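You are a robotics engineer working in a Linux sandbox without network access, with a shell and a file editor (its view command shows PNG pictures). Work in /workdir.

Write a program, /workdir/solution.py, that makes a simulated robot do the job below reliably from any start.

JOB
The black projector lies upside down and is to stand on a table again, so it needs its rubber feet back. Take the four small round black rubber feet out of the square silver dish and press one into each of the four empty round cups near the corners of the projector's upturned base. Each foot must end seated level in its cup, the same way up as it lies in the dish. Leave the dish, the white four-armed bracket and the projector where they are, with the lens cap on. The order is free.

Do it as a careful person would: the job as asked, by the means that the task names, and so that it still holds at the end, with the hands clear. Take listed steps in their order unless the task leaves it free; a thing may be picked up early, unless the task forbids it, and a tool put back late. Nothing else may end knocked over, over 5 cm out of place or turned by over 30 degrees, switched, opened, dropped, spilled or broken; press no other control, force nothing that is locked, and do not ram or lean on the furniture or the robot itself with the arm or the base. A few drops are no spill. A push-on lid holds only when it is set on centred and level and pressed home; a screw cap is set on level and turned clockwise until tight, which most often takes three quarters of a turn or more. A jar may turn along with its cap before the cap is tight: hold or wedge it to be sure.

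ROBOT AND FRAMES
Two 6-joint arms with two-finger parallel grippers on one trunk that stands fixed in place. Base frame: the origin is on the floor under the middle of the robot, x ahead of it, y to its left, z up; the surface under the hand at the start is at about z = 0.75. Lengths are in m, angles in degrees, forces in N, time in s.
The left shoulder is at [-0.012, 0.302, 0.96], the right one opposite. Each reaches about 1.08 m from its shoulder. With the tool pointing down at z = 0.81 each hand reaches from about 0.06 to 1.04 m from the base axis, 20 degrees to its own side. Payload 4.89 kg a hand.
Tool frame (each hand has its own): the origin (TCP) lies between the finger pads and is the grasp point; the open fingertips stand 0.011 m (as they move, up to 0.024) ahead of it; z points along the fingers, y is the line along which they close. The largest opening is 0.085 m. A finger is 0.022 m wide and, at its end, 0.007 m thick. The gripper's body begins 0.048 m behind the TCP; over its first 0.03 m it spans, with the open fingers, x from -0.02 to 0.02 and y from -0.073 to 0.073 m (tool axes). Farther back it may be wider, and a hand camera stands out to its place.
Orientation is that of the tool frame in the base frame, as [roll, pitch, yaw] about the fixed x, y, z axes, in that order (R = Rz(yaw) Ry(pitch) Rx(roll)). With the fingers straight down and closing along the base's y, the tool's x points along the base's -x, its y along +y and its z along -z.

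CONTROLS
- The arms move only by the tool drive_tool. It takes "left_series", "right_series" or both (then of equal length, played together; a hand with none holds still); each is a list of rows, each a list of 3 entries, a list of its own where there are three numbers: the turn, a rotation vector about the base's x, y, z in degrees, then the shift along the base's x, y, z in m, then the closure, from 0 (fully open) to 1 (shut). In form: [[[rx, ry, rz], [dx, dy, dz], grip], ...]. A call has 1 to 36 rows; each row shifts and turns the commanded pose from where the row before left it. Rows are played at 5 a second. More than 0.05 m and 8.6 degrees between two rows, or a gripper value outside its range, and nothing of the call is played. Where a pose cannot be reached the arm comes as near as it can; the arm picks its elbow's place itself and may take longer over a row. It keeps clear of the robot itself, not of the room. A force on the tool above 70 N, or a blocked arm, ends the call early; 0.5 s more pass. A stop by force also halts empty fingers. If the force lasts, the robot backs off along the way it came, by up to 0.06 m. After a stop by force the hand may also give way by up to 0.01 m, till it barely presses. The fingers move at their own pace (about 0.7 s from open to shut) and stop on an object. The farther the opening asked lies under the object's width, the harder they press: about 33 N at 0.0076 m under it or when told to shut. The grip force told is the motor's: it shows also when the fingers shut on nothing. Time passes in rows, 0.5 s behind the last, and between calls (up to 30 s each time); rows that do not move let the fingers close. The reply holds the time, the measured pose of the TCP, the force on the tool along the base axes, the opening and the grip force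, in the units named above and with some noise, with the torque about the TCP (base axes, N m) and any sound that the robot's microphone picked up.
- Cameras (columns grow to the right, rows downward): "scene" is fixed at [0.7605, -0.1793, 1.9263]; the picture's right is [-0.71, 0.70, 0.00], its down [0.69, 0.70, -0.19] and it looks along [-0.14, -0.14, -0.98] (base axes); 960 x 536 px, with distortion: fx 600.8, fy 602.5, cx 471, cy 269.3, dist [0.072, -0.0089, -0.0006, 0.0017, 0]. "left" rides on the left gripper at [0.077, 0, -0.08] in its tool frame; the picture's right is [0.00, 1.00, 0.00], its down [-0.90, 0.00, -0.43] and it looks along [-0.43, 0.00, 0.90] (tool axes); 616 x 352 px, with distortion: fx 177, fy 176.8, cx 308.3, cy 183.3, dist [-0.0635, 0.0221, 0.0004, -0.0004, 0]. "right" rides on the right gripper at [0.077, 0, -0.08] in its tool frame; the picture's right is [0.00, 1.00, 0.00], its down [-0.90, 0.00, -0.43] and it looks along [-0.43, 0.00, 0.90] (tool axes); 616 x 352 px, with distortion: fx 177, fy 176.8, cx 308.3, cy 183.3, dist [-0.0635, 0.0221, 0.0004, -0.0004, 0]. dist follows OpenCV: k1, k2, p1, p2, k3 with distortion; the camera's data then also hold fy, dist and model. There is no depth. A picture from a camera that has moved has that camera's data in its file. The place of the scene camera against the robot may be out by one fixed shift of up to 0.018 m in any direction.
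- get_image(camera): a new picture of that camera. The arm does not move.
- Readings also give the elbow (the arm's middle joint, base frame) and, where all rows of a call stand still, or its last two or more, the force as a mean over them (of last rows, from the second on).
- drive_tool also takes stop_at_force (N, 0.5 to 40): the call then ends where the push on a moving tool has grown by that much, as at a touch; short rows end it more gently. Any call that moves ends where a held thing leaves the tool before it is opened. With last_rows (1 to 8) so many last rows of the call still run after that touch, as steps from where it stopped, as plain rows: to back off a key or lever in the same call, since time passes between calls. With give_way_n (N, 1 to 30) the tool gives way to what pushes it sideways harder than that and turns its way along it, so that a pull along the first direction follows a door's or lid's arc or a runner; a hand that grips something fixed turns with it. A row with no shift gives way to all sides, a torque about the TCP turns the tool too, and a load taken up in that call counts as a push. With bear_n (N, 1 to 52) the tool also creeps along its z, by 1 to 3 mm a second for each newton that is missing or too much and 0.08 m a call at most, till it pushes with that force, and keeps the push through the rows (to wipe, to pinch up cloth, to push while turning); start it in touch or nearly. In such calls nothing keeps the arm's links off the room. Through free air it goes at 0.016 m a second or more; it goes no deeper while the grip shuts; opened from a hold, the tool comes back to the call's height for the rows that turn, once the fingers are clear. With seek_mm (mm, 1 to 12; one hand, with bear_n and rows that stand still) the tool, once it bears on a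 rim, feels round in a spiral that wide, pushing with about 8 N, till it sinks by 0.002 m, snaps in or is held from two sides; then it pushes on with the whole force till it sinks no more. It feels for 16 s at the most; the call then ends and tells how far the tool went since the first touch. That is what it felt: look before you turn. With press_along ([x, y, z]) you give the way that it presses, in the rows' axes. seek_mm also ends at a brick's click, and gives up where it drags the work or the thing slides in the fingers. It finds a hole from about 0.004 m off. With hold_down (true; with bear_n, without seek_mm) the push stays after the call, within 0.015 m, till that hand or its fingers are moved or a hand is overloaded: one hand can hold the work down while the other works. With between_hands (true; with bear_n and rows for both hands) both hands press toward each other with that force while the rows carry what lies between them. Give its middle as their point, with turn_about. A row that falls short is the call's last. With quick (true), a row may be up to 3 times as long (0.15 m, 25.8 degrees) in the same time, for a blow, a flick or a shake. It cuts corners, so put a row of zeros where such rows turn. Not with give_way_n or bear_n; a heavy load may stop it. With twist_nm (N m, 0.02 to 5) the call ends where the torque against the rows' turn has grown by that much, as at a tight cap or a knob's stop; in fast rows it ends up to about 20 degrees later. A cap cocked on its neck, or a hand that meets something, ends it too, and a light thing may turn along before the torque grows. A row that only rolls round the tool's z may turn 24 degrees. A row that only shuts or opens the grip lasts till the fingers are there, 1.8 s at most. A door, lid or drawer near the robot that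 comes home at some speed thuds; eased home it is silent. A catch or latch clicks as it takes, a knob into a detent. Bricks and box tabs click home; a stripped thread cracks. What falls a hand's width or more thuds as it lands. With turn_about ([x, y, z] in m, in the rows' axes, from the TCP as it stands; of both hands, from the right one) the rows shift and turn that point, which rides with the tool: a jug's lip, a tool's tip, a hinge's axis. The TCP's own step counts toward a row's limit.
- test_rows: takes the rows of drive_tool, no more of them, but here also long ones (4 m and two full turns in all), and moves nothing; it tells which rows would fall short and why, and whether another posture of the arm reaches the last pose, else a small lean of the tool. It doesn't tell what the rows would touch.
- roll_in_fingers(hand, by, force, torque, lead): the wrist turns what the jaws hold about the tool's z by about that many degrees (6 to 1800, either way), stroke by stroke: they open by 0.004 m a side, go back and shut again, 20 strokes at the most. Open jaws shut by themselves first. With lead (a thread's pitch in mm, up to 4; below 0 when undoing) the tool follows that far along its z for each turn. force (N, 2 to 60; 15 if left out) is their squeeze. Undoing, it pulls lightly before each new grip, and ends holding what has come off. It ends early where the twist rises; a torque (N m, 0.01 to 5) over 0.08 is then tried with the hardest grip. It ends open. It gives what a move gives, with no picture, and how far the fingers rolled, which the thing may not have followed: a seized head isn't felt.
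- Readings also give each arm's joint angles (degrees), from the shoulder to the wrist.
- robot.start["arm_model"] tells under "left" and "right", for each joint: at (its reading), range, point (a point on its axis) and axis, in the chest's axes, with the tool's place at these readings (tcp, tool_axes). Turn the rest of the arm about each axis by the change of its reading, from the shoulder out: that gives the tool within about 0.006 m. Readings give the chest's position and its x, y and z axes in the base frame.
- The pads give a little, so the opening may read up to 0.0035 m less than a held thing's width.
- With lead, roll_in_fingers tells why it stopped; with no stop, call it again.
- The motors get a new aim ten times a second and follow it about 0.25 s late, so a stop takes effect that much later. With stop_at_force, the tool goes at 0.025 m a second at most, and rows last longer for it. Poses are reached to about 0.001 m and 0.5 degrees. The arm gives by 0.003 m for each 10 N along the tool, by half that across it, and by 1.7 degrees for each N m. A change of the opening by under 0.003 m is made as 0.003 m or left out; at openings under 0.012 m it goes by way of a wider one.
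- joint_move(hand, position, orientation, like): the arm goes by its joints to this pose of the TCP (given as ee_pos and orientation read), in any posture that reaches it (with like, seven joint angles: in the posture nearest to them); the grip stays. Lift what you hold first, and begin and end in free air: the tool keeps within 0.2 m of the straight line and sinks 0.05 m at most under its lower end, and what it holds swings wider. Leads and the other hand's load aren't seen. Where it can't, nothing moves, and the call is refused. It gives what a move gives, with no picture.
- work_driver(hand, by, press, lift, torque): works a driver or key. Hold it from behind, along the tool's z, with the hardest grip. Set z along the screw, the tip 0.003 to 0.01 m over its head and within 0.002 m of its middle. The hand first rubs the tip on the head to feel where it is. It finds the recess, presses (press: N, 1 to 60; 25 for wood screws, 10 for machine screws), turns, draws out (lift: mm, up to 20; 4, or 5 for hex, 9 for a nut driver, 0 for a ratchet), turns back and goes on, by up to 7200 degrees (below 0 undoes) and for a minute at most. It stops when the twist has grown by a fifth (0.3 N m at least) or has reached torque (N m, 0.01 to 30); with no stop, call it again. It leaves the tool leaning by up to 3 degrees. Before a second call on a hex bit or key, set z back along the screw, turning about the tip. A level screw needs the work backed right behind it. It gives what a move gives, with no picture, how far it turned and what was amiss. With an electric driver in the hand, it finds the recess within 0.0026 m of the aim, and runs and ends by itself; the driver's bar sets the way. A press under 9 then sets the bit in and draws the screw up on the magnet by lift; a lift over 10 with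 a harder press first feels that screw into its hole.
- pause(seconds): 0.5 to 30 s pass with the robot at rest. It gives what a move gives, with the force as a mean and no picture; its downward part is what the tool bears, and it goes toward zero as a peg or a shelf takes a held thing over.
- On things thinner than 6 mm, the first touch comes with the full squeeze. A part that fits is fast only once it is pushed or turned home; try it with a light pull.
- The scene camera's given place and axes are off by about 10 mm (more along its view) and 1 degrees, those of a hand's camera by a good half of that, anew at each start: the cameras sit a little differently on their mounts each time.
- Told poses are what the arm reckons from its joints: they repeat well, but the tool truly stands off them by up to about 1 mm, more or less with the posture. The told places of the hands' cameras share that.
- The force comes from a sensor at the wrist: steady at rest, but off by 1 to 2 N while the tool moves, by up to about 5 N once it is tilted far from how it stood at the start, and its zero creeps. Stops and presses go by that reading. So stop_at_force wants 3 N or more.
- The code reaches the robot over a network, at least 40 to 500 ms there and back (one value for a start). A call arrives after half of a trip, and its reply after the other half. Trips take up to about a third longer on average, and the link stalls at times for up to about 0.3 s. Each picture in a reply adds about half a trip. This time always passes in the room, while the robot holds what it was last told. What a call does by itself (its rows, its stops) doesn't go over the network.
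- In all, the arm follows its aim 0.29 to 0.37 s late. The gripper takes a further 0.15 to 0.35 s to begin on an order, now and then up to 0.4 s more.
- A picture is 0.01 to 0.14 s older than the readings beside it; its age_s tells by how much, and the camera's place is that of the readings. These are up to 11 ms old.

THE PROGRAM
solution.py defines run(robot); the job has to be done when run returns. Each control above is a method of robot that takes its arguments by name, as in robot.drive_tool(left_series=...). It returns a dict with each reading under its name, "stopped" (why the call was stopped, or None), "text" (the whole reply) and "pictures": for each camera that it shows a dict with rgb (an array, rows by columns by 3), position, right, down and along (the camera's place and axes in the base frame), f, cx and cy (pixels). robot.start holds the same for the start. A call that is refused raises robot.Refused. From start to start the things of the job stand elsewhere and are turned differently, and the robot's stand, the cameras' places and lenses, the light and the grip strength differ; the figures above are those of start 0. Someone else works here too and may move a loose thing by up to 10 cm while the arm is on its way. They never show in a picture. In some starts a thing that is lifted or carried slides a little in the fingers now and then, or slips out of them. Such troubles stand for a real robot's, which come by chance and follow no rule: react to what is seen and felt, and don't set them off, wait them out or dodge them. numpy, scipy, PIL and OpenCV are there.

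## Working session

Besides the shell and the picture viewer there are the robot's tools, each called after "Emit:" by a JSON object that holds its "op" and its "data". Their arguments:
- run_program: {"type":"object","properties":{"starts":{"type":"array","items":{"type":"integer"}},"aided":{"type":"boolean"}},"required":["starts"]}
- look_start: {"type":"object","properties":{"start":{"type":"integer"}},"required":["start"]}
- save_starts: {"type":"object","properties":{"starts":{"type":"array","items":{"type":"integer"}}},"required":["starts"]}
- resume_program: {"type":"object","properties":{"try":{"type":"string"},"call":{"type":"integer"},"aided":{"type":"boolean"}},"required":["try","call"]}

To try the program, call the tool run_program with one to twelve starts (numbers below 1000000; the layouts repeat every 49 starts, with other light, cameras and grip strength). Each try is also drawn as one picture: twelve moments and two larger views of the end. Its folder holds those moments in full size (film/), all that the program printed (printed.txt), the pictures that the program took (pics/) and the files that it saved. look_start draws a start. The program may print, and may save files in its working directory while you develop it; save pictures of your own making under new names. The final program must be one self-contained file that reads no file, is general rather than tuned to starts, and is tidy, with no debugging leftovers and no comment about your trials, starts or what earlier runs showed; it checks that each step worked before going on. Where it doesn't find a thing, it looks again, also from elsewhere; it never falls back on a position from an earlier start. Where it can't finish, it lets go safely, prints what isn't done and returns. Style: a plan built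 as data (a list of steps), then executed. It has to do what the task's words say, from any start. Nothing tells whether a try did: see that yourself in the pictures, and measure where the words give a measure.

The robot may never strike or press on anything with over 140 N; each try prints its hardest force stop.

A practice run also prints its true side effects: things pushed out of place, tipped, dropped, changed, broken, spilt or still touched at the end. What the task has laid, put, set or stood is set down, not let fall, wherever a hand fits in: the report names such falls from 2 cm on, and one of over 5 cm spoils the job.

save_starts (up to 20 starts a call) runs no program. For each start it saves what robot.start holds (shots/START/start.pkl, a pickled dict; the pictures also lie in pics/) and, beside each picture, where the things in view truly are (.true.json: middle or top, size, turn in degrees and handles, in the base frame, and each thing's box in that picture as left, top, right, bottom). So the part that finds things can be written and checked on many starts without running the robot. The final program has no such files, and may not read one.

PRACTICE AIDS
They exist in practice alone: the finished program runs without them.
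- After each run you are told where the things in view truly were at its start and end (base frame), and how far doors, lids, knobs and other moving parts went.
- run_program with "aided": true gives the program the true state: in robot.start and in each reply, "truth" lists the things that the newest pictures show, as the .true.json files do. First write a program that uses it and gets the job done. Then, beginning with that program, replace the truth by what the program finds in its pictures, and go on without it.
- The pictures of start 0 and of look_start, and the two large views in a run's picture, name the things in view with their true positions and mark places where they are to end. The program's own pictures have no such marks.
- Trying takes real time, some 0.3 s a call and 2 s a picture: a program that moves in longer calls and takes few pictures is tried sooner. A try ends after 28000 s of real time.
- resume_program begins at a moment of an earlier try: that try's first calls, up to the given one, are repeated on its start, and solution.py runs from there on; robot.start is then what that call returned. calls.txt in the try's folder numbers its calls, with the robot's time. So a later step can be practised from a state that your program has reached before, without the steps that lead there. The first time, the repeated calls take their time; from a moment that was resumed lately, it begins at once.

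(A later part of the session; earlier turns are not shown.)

```bash
cd /workdir; cat dev/p2_arm.py
```

```text
# ---------------------------------------------------------------- moving

CORNER = np.array([-0.011, 0.0, 0.0239])  # the fingertips' lower edge, in the tool frame
LEAN = 40.0
CLEAR_HEIGHT = 0.895
OPEN, AJAR, PINCH, SHUT = 0.78, 0.82, 0.93, 1.0
TOUCH_FORCE = 3.5

# Balls that cover the hand and its camera: x, y, z in the tool frame, and radius.
HAND = np.array([[0, side * y, z, radius] for side in (-1, 1) for y, z, radius in (
    (0.010, 0.012, 0.014), (0.02, -0.01, 0.016), (0.04, -0.025, 0.02), (0.053, -0.055, 0.022), (0.05, -0.075, 0.024))]
    + [[0, 0, z, 0.045] for z in (-0.09, -0.14, -0.19)] + [[0.077, 0, -0.09, 0.035], [0.045, 0, -0.12, 0.03]])
# The ends and the backs of the open fingers and the underside of the hand, in the tool frame from the fingertips' edge.
UNDERSIDE = np.array([[max(along, 0), side * y, min(along, 0)] for along in np.arange(-0.028, 0.022, 0.004)
                      for side in (-1, 1) for y in (0.006, 0.011, 0.016)]
                     + list(itertools.product([-0.026], (-0.025, 0, 0.025), (-0.08, -0.095, -0.11))))


def attitude(heading, tilt):
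    """Tool axes for fingers that point down and, by tilt, toward heading; the camera is on top."""
    ahead, tilt = about_z(heading)[:, 0], np.radians(tilt)
    z = np.sin(tilt) * ahead - np.cos(tilt) * UP
    x = np.cos(tilt) * ahead + np.sin(tilt) * UP
    return np.column_stack([x, np.cross(z, x), z])


class Arm:
    """One arm. Its pose is the place of the fingertips' lower edge, a heading and a tilt.

    Swing is the heading counted from the line out of the arm's base, toward the robot's middle.
    """

    def __init__(self, robot, side):
        self.robot, self.side = robot, side
        self.sign = 1 if side == "right" else -1
        self.base = np.add(robot.start["chest position"], robot.start["arm_model"][side]["point"][0])
        self.reply, self.grip, self.parked = robot.start, OPEN, False
        self.load = None  # where a held foot is: ahead, aside and above the fingertips' edge
        self.way_back = None  # the pose from which a failed move began
        self.mount, self.calibrated = np.zeros(6), False
        self.pale = 255.0  # brighter than this, a foot shows its white side
        self.take_measured_pose()

    @property
    def pose(self):
        return self.point, self.heading, self.tilt

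    def reading(self, name):
        return np.array(self.reply[f"{self.side}_{name}"])

    def measured_axes(self):
        return Rotation.from_euler("xyz", self.reading("orientation"), degrees=True).as_matrix()

    def measured(self):
        return self.reading("ee_pos") + self.measured_axes() @ CORNER

    def take_measured_pose(self):
        self.point, self.axes = self.measured(), self.measured_axes()
        self.heading = np.degrees(np.arctan2(self.axes[1, 1], self.axes[0, 1])) + 90
        self.tilt = np.degrees(np.arctan2(self.axes[:, 2] @ about_z(self.heading)[:, 0], -self.axes[2, 2]))

    def bearing(self, point):
        return np.degrees(np.arctan2(point[1] - self.base[1], point[0] - self.base[0]))

    def heading_at(self, point, swing):
        return self.bearing(point) + self.sign * swing

    def swing_at(self, point, heading):
        return (self.sign * (heading - self.bearing(point)) + 30) % 360 - 30

    def posture(self, point, heading, tilt):
        """Elbow, wrist and roll angles at a pose, and the centres of the three wrist joints."""
        axes = attitude(heading, tilt)
        along = axes[:, 2]
        outer = point - axes @ CORNER - 0.242 * along - self.base
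        turn = np.arctan2(outer[1], outer[0]) - self.sign * np.arcsin(min(1, 0.134 / np.hypot(*outer[:2])))
        across = np.array([-np.sin(turn), np.cos(turn), 0.0])
        link = np.cross(along, across)
        link /= np.linalg.norm(link)
        middle = outer - 0.1 * link
        inner = middle - self.sign * 0.134 * across
        elbow = np.arccos(np.clip((inner @ inner - 0.425 ** 2 - 0.392 ** 2) / (2 * 0.425 * 0.392), -1, 1))
        wrist = np.arccos(self.sign * along @ across)
        roll = self.sign * np.arctan2(np.cross(-link, axes[:, 0]) @ along, -link @ axes[:, 0])
        return np.degrees([elbow, wrist, roll]), self.base + np.array([outer, middle, inner])

    def strain(self, point, heading, tilt):
        """Near 0 for an easy pose, over 1 for one at the end of the arm's reach or with its wrist on the table."""
        (elbow, wrist, roll), joints = self.posture(point, heading, tilt)
        return max(((90 - elbow) / 75) ** 3, ((elbow - 90) / 62) ** 3, ((wrist - 90) / 70) ** 4,
                   2.0 * (not -150 < roll < 171 or joints[:, 2].min() < TABLE + 0.08))

    def clearance(self, point, heading, tilt, projector):
        """How far the hand and the wrist stay from the projector."""
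        axes = attitude(heading, tilt)
        centres = np.vstack([point + (HAND[:, :3] - CORNER) @ axes.T, self.posture(point, heading, tilt)[1]])
        radii = np.append(HAND[:, 3], [0.06] * 3)
        beside = beside_projector(projector.local(centres))
        return float(np.min(np.hypot(beside, np.maximum(centres[:, 2] - PROJECTOR_TOP, 0)) - radii))

    def path(self, start, end, pace):
        """The poses between two poses. The hand rights itself midway where leaning would overstretch the arm."""
        points, _, tilts = zip(start, end)
        swings = [self.swing_at(point, heading) for point, heading, _ in (start, end)]
        turn = abs(swings[1] - swings[0]) + abs(self.bearing(points[1]) - self.bearing(points[0]))
        paths = []
        for righting in (0.0, 0.5, 1.0) if turn > 25 else (0.0,):
            lean = abs(tilts[1] - tilts[0]) + 4 * righting * max(tilts)
            count = int(np.ceil(max(1, np.linalg.norm(points[1] - points[0]) / pace - 1e-6,
                                    np.hypot(turn, lean) / min(6.0, 200 * pace))))
            poses = []
            for part in np.arange(1, count + 1) / count:
                point, swing, tilt = (first + part * (last - first) for first, last in (points, swings, tilts))
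                poses.append((point, self.heading_at(point, swing), tilt * (1 - righting * min(1, 4 * part, 4 - 4 * part))))
            paths.append(poses)
        return min(paths, key=lambda poses: max(0.9, *(self.strain(*pose) for pose in poses)))

    def move(self, point=None, heading=None, tilt=None, grip=None, **options):
        """Goes straight to a pose. What is left out stays as it is."""
        self.grip = self.grip if grip is None else grip
        if self.grip < PINCH:
            self.load = None
        return self.follow([[old if new is None else new for old, new in zip(self.pose, (point, heading, tilt))]], **options)

    def follow(self, stops, pace=0.04, rest=1, feel=False, yields=False):
        """Goes through poses without a halt. With feel it stops at a touch and tells whether there was one."""
        if self.strain(*stops[-1]) > 1.6 and not feel:
            raise Trouble(f"the {self.side} arm does not reach that far")
        start, poses = self.point, []
        self.way_back, self.parked = self.pose, False
        for first, last in zip([self.pose, *stops], stops):
            poses += self.path(first, last, pace)
        poses += poses[-1:] * rest
        for first in range(0, len(poses), 36):
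            rows = []
            for there, self.heading, self.tilt in poses[first:first + 36]:
                axes = attitude(self.heading, self.tilt)
                rows.append([Rotation.from_matrix(axes @ self.axes.T).as_rotvec(degrees=True).round(6).tolist(),
                             (there - self.point - (axes - self.axes) @ CORNER).round(8).tolist(), self.grip])
                self.point, self.axes = there, axes
            if self.play(rows, feel, yields):
                way = (self.point - start) / np.linalg.norm(self.point - start)
                self.point = start + way * ((self.measured() - start) @ way)
                break
        else:
            feel = False
        self.way_back = None
        return feel

    def play(self, rows, feel, yields):
        """Plays rows and checks that they went well. Tells whether they ended at a touch."""
        try:
            self.reply = self.robot.drive_tool(**{f"{self.side}_series": rows},
                                               **({"stop_at_force": TOUCH_FORCE} if feel else {}))
            fault = self.reply["stopped"]
        except self.robot.Refused as refusal:
            fault = str(refusal)
        if self.load is not None and not self.holds_foot():
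            self.load, self.way_back, fault = None, None, "the foot slipped out of the fingers"
        elif feel and fault and "asked" in fault:
            return True
        elif not (fault or yields) and np.linalg.norm(self.measured() - self.point) > 0.008:
            fault = "it fell short of its aim"
        if fault:
            dbg('STOP', self.reply['stopped'], mm(self.measured() - self.point), self.reading('width'))  #dbg
            self.take_measured_pose()
            raise Trouble(f"{self.side} arm: {fault}")
        return False

    def shift(self, ahead=0.0, aside=0.0, up=0.0, **options):
        return self.move(self.point + about_z(self.heading) @ [ahead, aside, up], **options)

    def eased(self, point, heading, tilt):
        """A pose with its tilt lessened as far as the arm's reach calls for."""
        return min(((point, heading, lean) for lean in np.linspace(tilt, 0, 9)), key=lambda pose: max(1.0, self.strain(*pose)))

    def rise(self, height=CLEAR_HEIGHT, rest=0, **options):
        if self.point[2] < height - 0.001:
            pose = at_height(self.point, height), self.heading, self.tilt
            self.move(*(self.eased(*pose) if self.load is None else pose), rest=rest, **options)

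    def travel(self, point, heading, tilt):
        """Goes to a pose by way of a height that clears everything on the table."""
        self.rise()
        if point[2] < CLEAR_HEIGHT:
            self.move(*self.eased(at_height(point, CLEAR_HEIGHT), heading, tilt), rest=0)
        self.move(point, heading, tilt, pace=0.02 if point[2] < CLEAR_HEIGHT else 0.04)

    def settle(self, goal, within=(0.00045, 0.00045, 0.0003)):
        """Comes down on a point again and again until the hand really stands there."""
        aim = np.array(goal, float)
        for gain in (1.0, 0.6, 0.6, *[0.4] * 7):
            self.move(aim + 0.003 * UP, rest=0)
            self.move(aim)
            miss = goal - self.measured()
            if np.all(np.abs(miss) < within):
                return
            aim = aim + gain * miss
        dbg('  unsettled', mm(miss))  #dbg

    def touch(self, depth):
        """Feels its way down. Gives the point of the touch."""
        if not self.shift(up=-depth, pace=0.001, rest=0, feel=True):
            raise Trouble("nothing was under the fingers")
        return self.measured()

    def bear_down(self, force):
        """From a touch, pushes straight down with a force and comes up again."""
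        top, idle = self.point, self.reading("ft_force")[2] - TOUCH_FORCE / 2
        felt = 0.0
        while felt < force - 3 and top[2] - self.point[2] < 0.04:
            self.shift(up=-np.clip((force - felt) / 2800, 0.0015, 0.01), pace=0.003, rest=2, yields=True)
            felt = self.reading("ft_force")[2] - idle
        dbg('  pressed', round(felt, 1), self.reading('ft_force'))  #dbg
        self.move(top + 0.004 * UP, pace=0.01)

    def release(self, grip=OPEN):
        self.move(grip=grip, rest=2)
        self.shift(up=0.014, pace=0.005, rest=0)

    def look(self):
        return View(self.robot.get_image(camera=self.side)["pictures"][self.side], self.mount)

    def holds_foot(self):
        return 0.0075 < self.reading("width") < 0.012

    def park(self):
        if not self.parked:
            rest = np.array([0.42, -0.6 * self.sign, 1.12])
            self.rise(1.0)
            self.move(rest, self.heading_at(rest, 150), 0.0)
            self.parked = True
```

```bash
cd /workdir; sed -n 1,370p dev/p3_job.py
```

```text
# ---------------------------------------------------------------- the job

LEANS = (LEAN, LEAN + 8)
OTHER_TILTS = (58.0, 20.0, 5.0)
TURNING_TILTS = (69.0, -8.0)
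CUP_SWINGS = (12, 20, 30, 45, 60, 80, 100, 120)
FOOT_SWINGS = (12, *range(20, 310, 10))
IMPOSSIBLE = 10.0  # the cost of a pose that leaves the hand no room
PRESS_FORCE = 45.0
PINCH_HEIGHT, FIRM_WIDTH = 0.0006, 0.0098
CARRY_OVER_TABLE, CARRY_OVER_BASE = 0.768, 0.877
CARRY_PACE, CLIMB_PACE = 0.018, 0.035
SURELY_SEEN, CLEARLY_SEEN, SEEN_FLAT, SEEN_ON_EDGE = 0.72, 0.58, 0.48, 0.44
TRIES = 10
# Views of the dish: turn, tilt, and the fingertips' place ahead, aside and above its middle.
CALIBRATION_VIEWS = ((0, 40, (-0.07, 0, 0.08)), (0, 40, (-0.06, 0, 0.025)), (0, 40, (-0.09, 0.03, 0.03)),
                     (30, 40, (-0.055, -0.03, 0.025)), (30, 15, (-0.045, 0, 0.025)),
                     (70, 15, (-0.045, 0, 0.03)), (0, 15, (-0.045, 0, 0.025)))
CUP_VIEWS = ((-0.027, -0.01, 0.012), (-0.03, 0.015, 0.012), (-0.045, 0, 0.012))
FOOT_VIEW = (-0.025, 0, 0.014)
DISH_VIEWS = ((-0.07, 0, 0.035), (-0.06, 0.05, 0.035), (-0.06, -0.05, 0.035))

# Spots on which to turn a foot over, from the middle of the dish.
BENCHES = ((0, 0), (0.015, 0.1), (0.015, -0.1), (0.015, 0.14), (0.015, -0.14), (0.015, 0.18), (0.015, -0.18))
# Flat spots of the base beside a cup, counted inward from it.
LEDGES = ((0.012, 0.032), (0.012, 0.058), (0.04, 0.04))
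# Where to feel for the mouth of a cup: ahead and aside of where it was seen, in mm.
PROBES = ((0, 0), (-1.2, 0), (1.2, 0), (-0.6, 1), (0.6, -1), (-0.6, -1), (0.6, 1),
          (-2.4, 0), (2.4, 0), (-1.8, 1), (1.8, -1), (-1.8, -1), (1.8, 1), (0, 2), (0, -2))

# A cup as measured: its centre, the hand's heading and tilt there, a felt spot of the base beside it,
# and whether it was seen to be empty.
Target = collections.namedtuple("Target", "centre heading tilt ledge empty")
# A loose foot: how clearly it was seen, its centre, its axis if it seems to stand on edge, and whether its top is dark.
Foot = collections.namedtuple("Foot", "score centre axis upright")
Step = collections.namedtuple("Step", "action cup")


class Job:
    """What is known of the room, and the steps of the work."""

    def __init__(self, robot):
        self.robot = robot
        self.arms = [Arm(robot, "right"), Arm(robot, "left")]
        self.dish = self.projector = self.first_scene = self.target = None
        self.shares = {}
        self.mishaps = []  # where the fingers were when a step failed
        self.duds = []  # where a pinch found nothing, and its heading
        self.seated, self.vain_searches = set(), 0

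    # Finding the dish and the projector

    def scene(self):
        for arm in self.arms:
            arm.park()
        return View(self.robot.get_image(camera="scene")["pictures"]["scene"])

    def look_over(self, xy, back, height):
        arm, middle = self.arm, at_height(xy, height)
        headings = [arm.heading_at(middle, swing) for swing in CUP_SWINGS]
        poses = [(middle - back * about_z(heading)[:, 0], heading, LEAN) for heading in headings]
        arm.travel(*min(poses, key=lambda pose: max(0.5, arm.strain(*pose))))
        return arm.look()

    def guesses(self, see, known):
        """Rough places of a thing: where it was, then by the scene camera, then by hand from high up."""
        if known is not None:
            yield known
        for xy in (None, None, (0.6, -0.25), (0.6, 0.1), (0.85, -0.25), (0.8, 0.1)):
            if xy is None:
                place = see(self.scene(), (0.65, 0.0), 0.47)
            else:
                xy = (xy[0], self.arm.sign * xy[1])
                place = see(self.look_over(xy, 0.12, 1.05), xy, 0.25)
            if place is not None:
                yield place

    def find(self, name, see, known):
        for guess in self.guesses(see, known):
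            for back, height in ((0.11, 0.94), (0.2, 1.04)):
                view = self.look_over(guess.xy, back, height)
                place = see(view, guess.xy, 0.16)
                if place is not None:
                    return place, view
        raise Trouble(f"the {name} is not in sight")

    def find_projector(self):
        self.projector, _ = self.find("projector", see_projector, self.projector)
        dbg('projector', tproj(self.projector))  #dbg

    def find_dish(self):
        self.dish, view = self.find("dish", see_dish, self.dish)
        projector = see_projector(view, self.projector.xy, 0.16)
        dbg('dish', tdish(self.dish), tproj(projector))  #dbg
        if projector is not None and apart(projector.xy, self.projector.xy) > 0.025:
            known = self.projector
            self.find_projector()
            if apart(known.xy, self.projector.xy) > 0.008:
                raise Trouble("the projector has been moved")

    def relief(self, points):
        """The height of what stands at these points."""
        local, in_dish = self.projector.local(points), np.abs(self.dish.local(points)).max(-1)
        return np.select([(to_nearest(local, BUMPS) < 0.008) | (outside(local, LENS_HUMP) == 0), outside(local, FLAT_BASE) == 0,
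                          beside_projector(local) == 0, in_dish < DISH_HALF + 0.002],
                         [PROJECTOR_TOP, BASE, HOUSING, np.interp(in_dish, DISH_WALL, (DISH_FLOOR, DISH_RIM))], TABLE)

    # Choosing arm and heading

    def ledges(self, cup):
        return [self.projector.point(CUPS[cup] - np.sign(CUPS[cup]) * inward, BASE) for inward in LEDGES]

    def way_to_cup(self, arm, cup):
        """Cost, heading and tilt of the easiest way for an arm to work at a cup."""
        centre = self.projector.point(CUPS[cup], CUP_RIM)
        ways = []
        for swing, tilt in itertools.product(CUP_SWINGS, LEANS):
            heading = arm.heading_at(centre, swing)
            points = [centre + about_z(heading) @ offset for offset in ([0.004, 0, -0.03], [0.004, 0, 0.03], [-0.05, 0, 0.03])]
            strain = max(arm.strain(point, heading, tilt) for point in points + self.ledges(cup)[:1])
            ways.append((strain + swing / 600 + abs(tilt - LEAN) / 60, heading, tilt))
        return min(ways)

    def way_to_foot(self, arm, point, *tilts):
        """Cost and heading of the easiest way to work at a point of a surface, clear of what is round it."""
        ways = []
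        for swing in FOOT_SWINGS:
            heading = arm.heading_at(point, swing)
            poses = [(point + about_z(heading) @ offset, heading, tilt)
                     for offset in ((0, 0, 0), FOOT_VIEW) for tilt in tilts]
            room = min(arm.clearance(*pose, self.projector) for pose in poses) if point[2] < HOUSING - 0.03 else 1.0
            underside = point + UNDERSIDE @ attitude(heading, tilts[0]).T
            snag = np.maximum(self.relief(underside) - underside[:, 2] - 0.001, 0)
            failed = sum(apart(point, dud) < 0.006 and abs(heading - way) < 15 for dud, way in self.duds)
            strain = max(arm.strain(*pose) for pose in poses + [(at_height(point, CLEAR_HEIGHT), heading, LEAN)])
            ways.append((strain + abs(swing - 20) / 1000 + 0.4 * failed + max(0.0, 0.03 - room) / 0.025
                         + (snag.max() + 3 * snag.mean()) / 0.008 + IMPOSSIBLE * (room < 0.004 or strain > 1.3), heading))
        return min(ways)

    def way_to_stray(self, foot, tilt):
        """Heading and tilt at which to get at a stray foot; that tilt is liked best."""
        floor = foot - FOOT_HEIGHT / 2 * UP
        ways = [self.way_to_foot(self.arm, floor, lean) + (lean,) for lean in (tilt, *OTHER_TILTS)]
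        cost, heading, tilt = min(ways, key=lambda way: way[0] + 0.3 * (way[2] != tilt))
        dbg('  way', round(cost, 2), round(self.arm.swing_at(foot, heading)), round(heading), tilt)  #dbg
        if cost > IMPOSSIBLE:
            self.duds += [(foot, heading)] * 3
            raise Trouble("the stray foot is out of reach")
        return heading, tilt

    def bench(self):
        """The best spot on which to turn a foot over, and the heading for that."""
        spots = [at_height(xy, self.relief(xy)) for xy in self.dish.xy + BENCHES]
        ways = [self.way_to_foot(self.arm, spot, *TURNING_TILTS) + (spot,) for spot in spots if spot[2] < DISH_RIM]
        cost, heading, spot = min(ways, key=lambda way: way[0] + apart(way[2], self.dish.xy))
        dbg('  bench', round(cost, 2), mm(spot[:2] - self.dish.xy), round(self.arm.swing_at(spot, heading)))  #dbg
        if cost > IMPOSSIBLE:
            raise Trouble("there is no room to turn a foot over")
        return spot, heading

    def share_out(self):
        """Settles which arm does which of the open cups."""
        cups, costs = [cup for cup in CUPS if cup not in self.seated], {}
        for arm, cup in itertools.product(self.arms, cups):
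            at_cup, _, tilt = self.way_to_cup(arm, cup)
            costs[arm, cup] = max(at_cup, self.way_to_foot(arm, self.dish.point((0, 0), DISH_FLOOR), tilt)[0])

        def total(choice):
            each = [costs[pair] for pair in zip(choice, cups)]
            return sum(cost + 10 * (cost > 1.1) for cost in each) + sum(
                0.4 if not arm.calibrated else 0.0 for arm in set(choice))
        self.shares = dict(zip(cups, min(itertools.product(self.arms, repeat=len(cups)), key=total)))
        dbg('share', *['%s %.2f cup %d/%d;' % (a.side[0], costs[a, c], a.swing_at(self.projector.point(CUPS[c], 0), self.way_to_cup(a, c)[1]) + .5, self.way_to_cup(a, c)[2]) for c, a in self.shares.items()])  #dbg

    def use(self, arm):
        for other in self.arms:
            if other is not arm:
                other.park()
        self.arm = arm

    def is_near_and_clear(self, point, heading, tilt):
        """Whether the hand can go straight to a pose, without a wide swing and clear of dish and projector."""
        arm = self.arm
        return abs(arm.swing_at(point, heading) - arm.swing_at(arm.point, arm.heading)) < 100 and all(
            pose[0][2] > DISH_RIM + 0.003 and arm.clearance(*pose, self.projector) > 0.01 and arm.strain(*pose) < 1.2
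            for pose in arm.path(arm.pose, (point, heading, tilt), 0.015))

    def approach(self, *pose):
        if pose[0][2] < HOUSING - 0.02 and self.arm.clearance(*pose, self.projector) < 0.002:
            raise Trouble("there is no room for the hand beside the projector")
        (self.arm.move if self.is_near_and_clear(*pose) else self.arm.travel)(*pose)

    def stand(self, spot, heading, tilt, offset):
        """The pose at an offset from a spot, or as much higher as the projector calls for."""
        point = spot + about_z(heading) @ offset
        while point[2] < CLEAR_HEIGHT and self.arm.clearance(point, heading, tilt, self.projector) < 0.012:
            point[2] += 0.01
        return self.arm.eased(point, heading, tilt)

    def look_from_near(self, *where):
        self.approach(*self.stand(*where))
        return self.arm.look()

    def calibrate(self, arm):
        """Finds how a hand camera really sits, from views of the feet in the dish."""
        self.use(arm)
        self.find_projector()
        self.find_dish()
        middle = self.dish.point((0, 0), DISH_FLOOR)
        sightings, feet, mount = [], None, np.zeros(6)
        swing = arm.swing_at(middle, self.way_to_foot(arm, middle, LEAN)[1])

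        def misses(unknown):
            spots = unknown[6:].reshape(-1, 3)
            return np.concatenate([v.mounted(unknown[:6]).project(spots[k]) - pixel for v, k, pixel in sightings] + [
                unknown[:3] * 30, unknown[3:6] * 15, (spots[:, 2] - DISH_FLOOR - FOOT_HEIGHT / 2) * 150])
        for turn, tilt, offset in CALIBRATION_VIEWS:
            heading = min((arm.heading_at(middle, swing + either) for either in (turn, -turn)),
                          key=lambda way: max(0.7, arm.strain(middle + about_z(way) @ offset, way, tilt)))
            view = self.look_from_near(middle, heading, tilt, offset).mounted(mount)
            dish = see_dish(view, self.dish.xy, 0.04)
            seen = [] if dish is None else see_feet(view, dish)
            dbg('  cal', len(seen), round(arm.point[2], 3))  #dbg
            if not seen:
                continue
            if feet is None:
                feet = np.array(seen)
            shifts = [s - f for s in seen for f in feet if apart(s, f) < 0.016]
            for centre in seen:
                gaps = np.linalg.norm(feet + (np.median(shifts, 0) if shifts else 0) - centre, axis=1)
                if gaps.min() < 0.005:
                    sightings.append((view, gaps.argmin(), view.project(centre)))
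            fit = least_squares(misses, np.append(mount, feet), x_scale=0.001, loss="soft_l1", f_scale=0.4)
            mount, feet = fit.x[:6], fit.x[6:].reshape(-1, 3)
        if len({id(view) for view, _, _ in sightings}) < 5:
            raise Trouble("too few views of the feet to check the camera")
        dbg('calibrated', arm.side, len(sightings), round(fit.fun[:2 * len(sightings)].std(), 2), mm(mount[:3]), np.degrees(mount[3:]).round(2), [tfoot(f) for f in feet])  #dbg
        if fit.fun[:2 * len(sightings)].std() > 0.5:
            raise Trouble("the views of the feet disagree")
        rubber = np.median([view.mounted(mount).brightness(feet[k]) for view, k, _ in sightings])
        arm.mount, arm.pale, arm.calibrated = mount, np.sqrt(235 * rubber), True

    # Finding feet

    def foot_in_dish(self, tilt):
        """The centre of the handiest foot that lies dark side up in the dish, or None."""
        arm = self.arm
        middle = self.dish.point((0, 0), DISH_FLOOR)
        heading = self.way_to_foot(arm, middle, tilt)[1]
        for offset in DISH_VIEWS:
            view = self.look_from_near(middle, heading, tilt, offset)
            dish = see_dish(view, self.dish.xy, 0.04)
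            if dish is None:
                self.dish = None
                raise Trouble("the dish is not where it was")
            self.dish = dish
            feet = [foot for foot in see_feet(view, dish) if view.brightness(foot) < arm.pale]
            if feet:
                foot = min(feet, key=lambda f: self.way_to_foot(arm, at_height(f, DISH_FLOOR), tilt)[0]
                           + 20 * min(apart(f, dish.xy), 0.02))
                spot = at_height(foot, DISH_FLOOR)
                view = self.look_from_near(spot, self.way_to_foot(arm, spot, tilt)[1], tilt, FOOT_VIEW)
                foot, radius, share = fit_circle(view, foot, FOOT_RADIUS, DARK, span=0.003)
                dbg('foot', len(feet), tfoot(foot), mm(radius), round(share, 2))  #dbg
                if share > 0.8 and abs(radius / FOOT_RADIUS - 1) < 0.15:
                    return foot
        return None

    def inspect(self, xy, half, heading=None):
        """Looks at a spot from two sides. Gives the loose feet within half of it, the clearest first."""
        arm = self.arm
        spot = at_height(xy, min(BASE, self.relief(np.array(xy))))
        if heading is None:
            heading = self.way_to_foot(arm, spot + 0.03 * UP, LEAN)[1]
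        offsets = [(-0.03 - half, aside, 0.03) for aside in (-0.025, 0.025)]
        if max(arm.strain(*self.stand(spot, heading, LEAN, offset)) for offset in offsets) > 1.2:
            return []
        views = [self.look_from_near(spot, heading, LEAN, offset) for offset in offsets]
        feet = []
        for found in (see_flat_feet(views, spot, half, self.dish, self.projector), see_feet_on_edge(views, spot, half, self.relief)):
            for score, centre, axis in sorted(found, key=lambda foot: -foot[0]):
                is_new = all(apart(centre, other.centre) > 0.01 for other in feet)
                is_dud = sum(apart(centre, dud) < 0.004 for dud, _ in self.duds) >= 3
                if is_new and not is_dud and score > (SEEN_FLAT if axis is None else SEEN_ON_EDGE):
                    feet.append(Foot(score, centre, axis, max(view.brightness(centre + 0.002 * UP) for view in views) < arm.pale))
        dbg('  inspect', spot, half, [('F' if f.axis is None else 'E', float(round(f.score, 2)), int(f.upright), tfoot(f.centre)) for f in feet[:3]])  #dbg
        return feet

    def is_free_ground(self, spot):
        """Whether a spot is on the projector or by the lane between it and the dish, where nothing else stands."""
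        lane = np.linspace(self.dish.xy, self.projector.xy, 20)
        lane = [self.dish.xy, *lane[beside_projector(self.projector.local(lane)) > 0]]
        return beside_projector(self.projector.local(spot)) < 0.005 or min(apart(spot, point) for point in lane) < 0.14

    def changed_spots(self):
        """Where the scene camera now shows something small that was not there at first."""
        view = self.scene()
        seen = see_projector(view, (0.65, 0.0), 0.47)
        offset = np.append(self.projector.xy - (self.projector if seen is None else seen).xy, 0)
        spots = []
        for point in see_changes(self.first_scene, view, at_height((0.75, 0), TABLE + FOOT_HEIGHT), 0.6):
            higher = point + (view.position - point) * (BASE - TABLE) / (view.position[2] - point[2]) + offset
            spot = higher if beside_projector(self.projector.local(higher)) < 0.003 else point + offset
            if (spot[0] > self.dish.xy[0] - 0.08 and apart(spot, self.dish.xy) > 0.06
                    and all(apart(self.projector.local(spot), cup) > 0.01 for cup in CUPS.values())):
                spots.append(spot)
        return [spot for spot in spots if self.is_free_ground(spot)][:5]

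    def leads(self):
        """Spots to search for a stray foot, and how far round each: the likeliest first."""
        for index, point in reversed(list(enumerate(self.mishaps))):
            if all(apart(point, later) > 0.025 for later in self.mishaps[index + 1:]):
                yield point, 0.06
        yield self.dish.xy, 0.06
        for point in self.changed_spots():
            yield point, 0.03
        for local in itertools.product((-0.1, 0.0, 0.1), (-0.07, 0.06)):
            yield self.projector.point(local, BASE), 0.07
        grid = [self.dish.xy + step for step in itertools.product(np.arange(0, 0.35, 0.1), np.arange(-0.3, 0.35, 0.1))]
        for point in sorted(grid, key=lambda point: apart(point, self.projector.xy)):
            if self.relief(point) == TABLE:
                yield point, 0.06

    def search(self):
        """Finds a foot that has strayed. A doubtful find counts only when there is no clear one anywhere."""
        examined, feet = [], []
        for spot, half in self.leads() if self.vain_searches < 2 else ():
            for candidate in self.inspect(spot, half)[:2] if self.is_free_ground(spot) else ():
                if all(apart(candidate.centre, other) > 0.005 for other in examined):
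                    examined.append(candidate.centre)
                    feet += self.inspect(candidate.centre, 0.008)[:1] or [candidate] * int(candidate.score > SURELY_SEEN)
                    if feet and feet[-1].score > CLEARLY_SEEN:
                        return feet[-1]
        if not feet:
            self.vain_searches += 1
            raise Trouble("no loose foot is in sight")
        return max(feet, key=lambda foot: foot.score)

    # Handling feet

    def pinch(self, foot, heading, tilt, height=None, least_width=0.0):
        """Takes a foot by its sides, at a height or else just over the floor as it is felt.

        A grip that reads narrow has only the foot's edge. Then it lets go again and gives False.
        """
        arm, axes = self.arm, about_z(heading)
        aim = foot - axes[:, 0] * 0.002 * np.tan(np.radians(45 - tilt))
        self.duds.append((foot, heading))
        arm.move(grip=OPEN, rest=0)
        self.approach(aim + 0.014 * UP, heading, tilt)
        before = arm.look() if apart(foot, self.dish.xy) < 0.07 else None
        if height is None:
            arm.move(aim + 0.005 * UP)
            height = arm.touch(0.014)[2] + PINCH_HEIGHT
            if height > foot[2] + 0.0003:
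                raise Trouble("the fingers met something beside the foot")
        arm.settle(at_height(aim, height))
        arm.move(grip=PINCH, rest=2)
        dbg('grip floor', mm(height - foot[2]), 'up', mm(arm.measured()[2] - height), arm.reading('width'), arm.reading('gripper_force'))  #dbg
        if not arm.holds_foot():
            raise Trouble("the fingers missed the foot")
        if arm.reading("width") < least_width:
            arm.release()
            return False
        self.duds.pop()
        arm.load = axes.T @ (foot - arm.measured())
        low = arm.point
```

```bash
cd /workdir; sed -n 371,720p dev/p3_job.py
```

```text
        arm.move(aim + 0.014 * UP, pace=0.007)
        if before is not None and has_moved(self.dish, before, arm.look()):
            self.peel(low)
            raise Trouble("the foot stuck to the dish and had to be peeled off")
        dbg('held', mm(arm.load), 'true', theld(arm, True))  #dbg
        return True

    def peel(self, low):
        """Sets the dish back, rocks the held foot till its sticky side comes away, and leaves it there."""
        arm, tilt = self.arm, self.arm.tilt
        arm.move(low, pace=0.005, yields=True)
        for lean in (min(tilt + 22, TURNING_TILTS[0]), tilt - 28, tilt):
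            if arm.clearance(low, arm.heading, lean, self.projector) > 0.002 and arm.strain(low, arm.heading, lean) < 1.3:
                arm.move(tilt=lean, pace=0.02, yields=True)
        arm.release()

    def hazard(self, start, end):
        """How bad a stretch is for a foot that may fall: flat, open ground is best."""
        points = np.linspace(start, end, 40)
        by_wall = beside_projector(self.projector.local(points)) < 0.03
        by_edge = points[:, 0] < self.dish.xy[0] - 0.025
        return apart(start, end) * np.mean(np.where(self.relief(points) == BASE, 0.15, 0.2 + by_wall + by_edge))

    def low_stretch(self, start, toward, swing):
        """How far the hand can go from start toward a point at the height of start."""
        arm, reached = self.arm, start
        for point in np.linspace(start, at_height(toward, start[2]), 40):
            pose = point, arm.heading_at(point, swing), arm.tilt
            if arm.clearance(*pose, self.projector) < 0.018 or arm.strain(*pose) > 0.8:
                break
            reached = point
        return reached

    def bring(self, end, heading):
        """Carries a foot to a point, as low over the table and the projector as they allow."""
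        arm = self.arm
        arm.rise(CARRY_OVER_TABLE, pace=CARRY_PACE)
        if end[2] > HOUSING or not self.is_near_and_clear(end, heading, arm.tilt):
            first, last = arm.swing_at(arm.point, arm.heading), arm.swing_at(end, heading)
            ways = [self.projector.point(local, CARRY_OVER_BASE)
                    for local in itertools.product(np.linspace(-0.105, 0.105, 9), np.linspace(-0.045, 0.09, 6))]
            via = min(ways + [at_height(end, CARRY_OVER_BASE)], key=lambda p: self.hazard(arm.point, p) + self.hazard(p, end))
            climb, descent = self.low_stretch(arm.point, via, first), self.low_stretch(end, via, last)
            for swing, points in ((first, [climb]), (first, [at_height(climb, CARRY_OVER_BASE + 0.003), via]),
                                  (last, [via]), (last, [at_height(descent, CARRY_OVER_BASE + 0.003), descent])):
                poses = [(point, arm.heading_at(point, swing), arm.tilt) for point in points]
                poses = [pose for pose in poses if arm.strain(*pose) < 1.2]
                is_wide_turn = abs(arm.swing_at(arm.point, arm.heading) - swing) > 25
                if poses and (is_wide_turn or np.linalg.norm(poses[-1][0] - arm.point) > 0.001):
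                    arm.follow(poses, CLIMB_PACE if abs(points[-1][2] - arm.point[2]) > 0.05 else CARRY_PACE, rest=0)
                dbg_drop(self, points, climb, via)  #dbg
        arm.move(end, heading, pace=CARRY_PACE)

    def let_go(self):
        """Sets the held foot on what is below it. Gives the point at which the fingers opened."""
        point = self.arm.touch(0.022)
        self.arm.release()
        return point

    def put_down(self, spot):
        """Sets the held foot down in the dish or on the table."""
        arm, above = self.arm, at_height(spot, CARRY_OVER_TABLE)
        heading = arm.heading_at(spot, arm.swing_at(arm.point, arm.heading))
        if arm.clearance(spot, heading, arm.tilt, self.projector) < 0.015 or arm.strain(spot, heading, arm.tilt) > 1:
            cost, heading = self.way_to_foot(arm, spot, arm.tilt)
            if cost > IMPOSSIBLE:
                raise Trouble("there is no room to set the foot down")
        self.bring(above, heading)
        self.mishaps.append(self.let_go())

    def lies_flat(self, foot):
        """Touches a foot from above. One that stands on its edge is tipped over, away from any wall."""
        arm, floor = self.arm, foot.centre - FOOT_HEIGHT / 2 * UP
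        heading, tilt = self.way_to_stray(foot.centre, LEAN)
        arm.move(grip=SHUT, rest=0)
        self.approach(floor + 0.018 * UP, heading, tilt)
        height = arm.touch(0.026)[2] - floor[2]
        dbg('  lies', mm(height), tilt, theld(arm, True), foot.axis)  #dbg
        is_flat, is_on_edge = (abs(height - size) < 0.0025 for size in (FOOT_HEIGHT, 2 * FOOT_RADIUS))
        if not is_flat:
            self.duds += [(foot.centre, heading)] * (1 if is_on_edge else 3)
        if is_on_edge:
            axis = about_z(heading)[:, 0] if foot.axis is None else foot.axis
            way = min((axis, -axis), key=lambda way: self.relief(floor + 0.015 * way) - 0.001 * way[0])
            arm.move(arm.point + 0.009 * way - 0.001 * UP, pace=0.003, yields=True)
        arm.shift(up=0.014, pace=0.007, rest=0)
        return is_flat

    def turn_over(self, foot, bench, heading):
        """Turns a foot onto its edge and, unless it falls flat by itself, on from there."""
        arm, ahead = self.arm, about_z(heading)[:, 0]
        for _ in range(2):
            self.pinch(foot, heading, TURNING_TILTS[0])
            arm.move(at_height(bench, CARRY_OVER_TABLE + 0.002) - 0.004 * ahead, tilt=TURNING_TILTS[1], pace=0.03)
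            foot = at_height(self.let_go(), foot[2]) + 0.003 * ahead
            self.mishaps.append(foot)
            dbg('  turned', theld(arm, True))  #dbg
            if any(seen.axis is None and seen.score > CLEARLY_SEEN for seen in self.inspect(foot, 0.02, heading)):
                return

    def take_stray(self, tilt):
        """Takes up a stray foot if it is fit to be carried as it lies. Else it is brought a step nearer to that."""
        foot = self.search()
        self.mishaps.append(foot.centre)
        if (foot.axis is not None or foot.score < SURELY_SEEN) and not self.lies_flat(foot):
            return False
        bench, heading = (self.dish.point((0, 0), DISH_FLOOR), None) if foot.upright else self.bench()
        if foot.axis is None and not foot.upright and apart(foot.centre, bench) < 0.012:
            self.turn_over(foot.centre, bench, heading)
            return False
        self.pinch(foot.centre, *self.way_to_stray(foot.centre, tilt))
        if foot.axis is None and foot.upright and self.arm.tilt == tilt:
            return True
        self.put_down(bench)
        return False

    def sight_cup(self, guess):
        """The cup's centre from its brass insert or, where its floor glares, from that. Else None."""
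        view = self.arm.look()
        for radius in (BRASS_RADIUS, CUP_RADIUS):
            centre, size, share = fit_circle(view, guess, radius, BRASS, span=0.0025)
            dbg('  cup', tcup(centre), 'vs guess', mm(centre - guess)[:2], mm(size), round(share, 2))  #dbg
            right_size = min(abs(size - BRASS_RADIUS), abs(size - CUP_RADIUS)) < 0.0005
            if share > 0.8 and right_size and apart(centre, guess) < 0.005:
                return centre
        return None

    def feel_ledge(self, cup):
        """A free spot of the base beside a cup, at the height at which the arm feels it."""
        arm = self.arm
        for spot in self.ledges(cup):
            arm.rise(CARRY_OVER_BASE)
            arm.move(at_height(spot, CARRY_OVER_BASE), rest=0)
            arm.move(spot + 0.008 * UP)
            ledge = arm.touch(0.013)
            if abs(ledge[2] - BASE) < 0.0022:
                return ledge
        raise Trouble("the projector's base is not at its height")

    def as_felt(self, height):
        """A height at the cup as the arm reckons it."""
        return height + self.target.ledge[2] - BASE

    def feel_foot(self, ahead):
        """Touches what stands in the cup. Gives how much higher it is than a seated foot."""
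        arm, target = self.arm, self.target
        arm.rise(PROJECTOR_TOP + 0.006)
        arm.settle(at_height(target.centre, PROJECTOR_TOP + 0.006) + ahead * about_z(target.heading)[:, 0], 0.0006)
        return arm.touch(0.013)[2] - self.as_felt(PROJECTOR_TOP)

    def press_home(self, ahead):
        """Presses on the foot and feels across its near and far part. Gives where it still stands proud, or None."""
        if self.feel_foot(ahead) < -0.0012:
            raise Trouble("no foot is in the cup")
        self.arm.bear_down(PRESS_FORCE)
        heights = {part: self.feel_foot(part) for part in (-0.0025, 0.0025)}
        dbg('  heights', mm(list(heights.values())), tall(self.arm) and tseat(self.target.centre))  #dbg
        return max(heights, key=heights.get) if max(heights.values()) > 0.0007 else None

    # The steps

    def prepare(self, _):
        """Finds the things and shares the cups out among the arms."""
        view = self.first_scene = self.scene()
        self.projector = next(self.guesses(see_projector, see_projector(view, (0.65, 0.0), 0.47)), None)
        self.dish = next(self.guesses(see_dish, see_dish(view, (0.65, 0.0), 0.47)), None)
        if self.projector is None or self.dish is None:
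            raise Trouble("the dish or the projector is not in sight")
        self.share_out()
        for arm in self.arms[::-1]:
            if arm in self.shares.values() and not arm.calibrated:
                self.calibrate(arm)

    def measure(self, cup):
        """Finds the cup's centre by sight and the height of the base beside it by touch."""
        self.use(self.shares[cup])
        arm = self.arm
        if not arm.calibrated:
            self.calibrate(arm)
        arm.move(grip=SHUT)
        self.find_projector()
        guess = self.projector.point(CUPS[cup], CUP_FLOOR)
        cost, heading, tilt = self.way_to_cup(arm, cup)
        if cost > 1.3:
            self.share_out()
            if self.shares[cup] is not arm:
                raise Trouble("the cup is out of this arm's reach")
        arm.travel(at_height(guess, CLEAR_HEIGHT) - 0.04 * about_z(heading)[:, 0], heading, tilt)
        sights = []
        for offset in CUP_VIEWS[::-1]:
            arm.move(guess + about_z(heading) @ offset)
            sights.append(self.sight_cup(guess))
        sights = [centre for centre in sights if centre is not None]
        self.target = Target(np.median(sights or [guess], 0), heading, tilt, self.feel_ledge(cup), bool(sights))
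        dbg('  level', mm(self.target.ledge[2] - BASE), 'local', mm(self.projector.local(self.target.centre) - CUPS[cup]))  #dbg

    def fetch(self, _):
        """Takes a foot out of the dish or, once that is empty, one that has strayed."""
        arm, tilt = self.arm, self.target.tilt
        if not self.target.empty:
            return
        arm.rise(grip=OPEN)
        self.find_dish()
        dbg_fetch(self)  #dbg
        for _ in range(7):
            foot = self.foot_in_dish(tilt)
            if foot is not None:
                self.pinch(foot, self.way_to_foot(arm, at_height(foot, DISH_FLOOR), tilt)[1], tilt)
            if foot is not None or self.take_stray(tilt):
                return
        raise Trouble("no foot could be got dark side up")

    def carry(self, _):
        """Brings the foot to just before its cup and checks that the cup is still there."""
        target = self.target
        if not target.empty:
            return
        points = [target.centre + about_z(target.heading) @ offset for offset in CUP_VIEWS]
        self.bring(points[0], target.heading)
        for point in points:
            self.arm.move(point, pace=CARRY_PACE)
            centre = self.sight_cup(target.centre)
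            dbg('  held', theld(self.arm), self.arm.reading('gripper_force'))  #dbg
            if centre is not None and apart(centre, target.centre) < 0.001:
                return
        raise Trouble("the cup is not where it was")

    def regrip(self, _):
        """Sets the foot down beside its cup and takes it again higher up, so that it can reach into the cup."""
        arm, target = self.arm, self.target
        if not target.empty:
            return
        arm.move(at_height(target.ledge, CARRY_OVER_BASE), pace=CARRY_PACE, rest=0)
        arm.move(target.ledge + 0.006 * UP, pace=CARRY_PACE, rest=0)
        foot = self.let_go()
        for height, least_width in ((0.0012, FIRM_WIDTH), (0.001, FIRM_WIDTH), (0.0008, 0.0)):
            arm.shift(ahead=-0.036)
            view = arm.look()
            points, scores = roundness(view, at_height(foot, BASE + FOOT_HEIGHT), 0.005, 0.00025)
            seen = points[np.unravel_index(scores.argmax(), scores.shape)]
            dbg('  ledge', round(scores.max(), 2), tfoot(seen), 'guess', tfoot(foot), 'bright', round(view.brightness(seen)), round(arm.pale))  #dbg
            if view.brightness(seen) > arm.pale:
                raise Trouble("the foot has turned over")
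            foot = at_height(seen if scores.max() > 0.4 else foot, BASE + FOOT_HEIGHT / 2)
            if self.pinch(foot, target.heading, target.tilt, target.ledge[2] + height, least_width):
                return

    def insert(self, _):
        """Feels for the mouth of the cup with the foot, and lets it go only once it has sunk in."""
        arm, target = self.arm, self.target
        if not target.empty:
            return
        axes, rim = about_z(target.heading), self.as_felt(CUP_RIM)
        aim = at_height(target.centre, rim + 0.005) - axes[:, 0] * (arm.load[0] + 0.0003)
        aim = aim + dbg_miss(self)  #dbg
        arm.move(aim + 0.003 * UP, pace=0.015, rest=0)
        for ahead, aside in PROBES:
            arm.settle(aim + axes @ [ahead / 1000, aside / 1000, 0])
            height = arm.touch(0.009)[2]
            dbg('  try', ahead, aside, 'over rim', mm(height - rim), theld(arm, True))  #dbg
            if dbg_forced(): height = 0  #dbg
            if height < rim + 0.0006:
                arm.release(AJAR)
                return
            arm.shift(up=0.004, rest=0)
        raise Trouble("the foot does not go into the cup")

    def press(self, cup):
        """Presses the foot home and checks that it is there, dark side up and level."""
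        arm, target = self.arm, self.target
        top = at_height(target.centre, PROJECTOR_TOP)
        arm.rise(CARRY_OVER_BASE)
        arm.move(top + about_z(target.heading) @ (-0.027, 0, 0.008))
        upright = arm.look().brightness(top) < arm.pale
        dbg('  released', tseat(top), upright)  #dbg
        arm.move(top + 0.008 * UP, grip=SHUT)
        proud = 0.0
        for _ in range(2 if upright else 0):
            proud = self.press_home(proud)
            arm.rise(CARRY_OVER_BASE)
            if proud is None:
                self.seated.add(cup)
                return
        self.pinch(top, target.heading, target.tilt, self.as_felt(CUP_RIM) + 0.0005)
        raise Trouble("the foot did not sit right in its cup")

    def recover(self):
        """Gets the hand clear after a failed step. A foot that it still holds goes back into the dish."""
        arm = self.arm
        for _ in range(3):
            self.mishaps.append(arm.point)
            try:
                if arm.way_back is not None:
                    arm.move(*arm.way_back)
                if arm.load is not None:
                    self.find_projector()
                    self.find_dish()
                    self.put_down(self.dish.point((0, 0), DISH_FLOOR))
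                if arm.grip == PINCH:
                    arm.move(grip=OPEN, rest=2)
                arm.rise()
                return
            except Trouble as trouble:
                print(f"While getting clear: {trouble}.")

    def finish(self):
        """Sets down what a hand may still hold and takes both hands away."""
        for arm in self.arms:
            try:
                if arm.load is not None:
                    arm.touch(arm.point[2] - TABLE + 0.003)
                    arm.move(grip=OPEN, rest=2)
                arm.park()
            except Trouble as trouble:
                print(f"While taking the hands away: {trouble}.")


def steps_for(cup):
    return [Step(action, cup) for action in (Job.measure, Job.fetch, Job.carry, Job.regrip, Job.insert, Job.press)]


def execute(job, plan):
    """Works through the steps. When one fails, all steps for its cup go to the end of the plan again."""
    whole, plan, failures = plan, list(plan), collections.Counter()
    while plan:
        step = plan.pop(0)
        dbg('==', step.action.__name__, step.cup, job.arm.reply['clock'])  #dbg
        try:
            step.action(job, step.cup)
        except (Trouble, ValueError) as trouble:
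            print(f"{step.action.__name__} ({step.cup or 'all cups'}): {trouble}.")
            dbg('TROUBLE', step.action.__name__, trouble, 'at', job.arm.measured(), tall(job.arm))  #dbg
            job.recover()
            failures[step.cup] += 1
            plan = [other for other in plan if other.cup != step.cup]
            if failures[step.cup] < TRIES:
                plan += [other for other in whole if other.cup == step.cup]


def run(robot):
    job = Job(robot)
    execute(job, [Step(Job.prepare, None)])
    order = sorted(job.shares, key=lambda cup: job.shares[cup] is not job.arm)
    execute(job, [step for cup in order for step in steps_for(cup)])
    job.finish()
    job.scene(); dbg('END', tall())  #dbg
    missing = [cup for cup in CUPS if cup not in job.seated]
    print(f"Not done: no foot is seated in these cups: {', '.join(missing)}." if missing else "All four feet are seated.")
```

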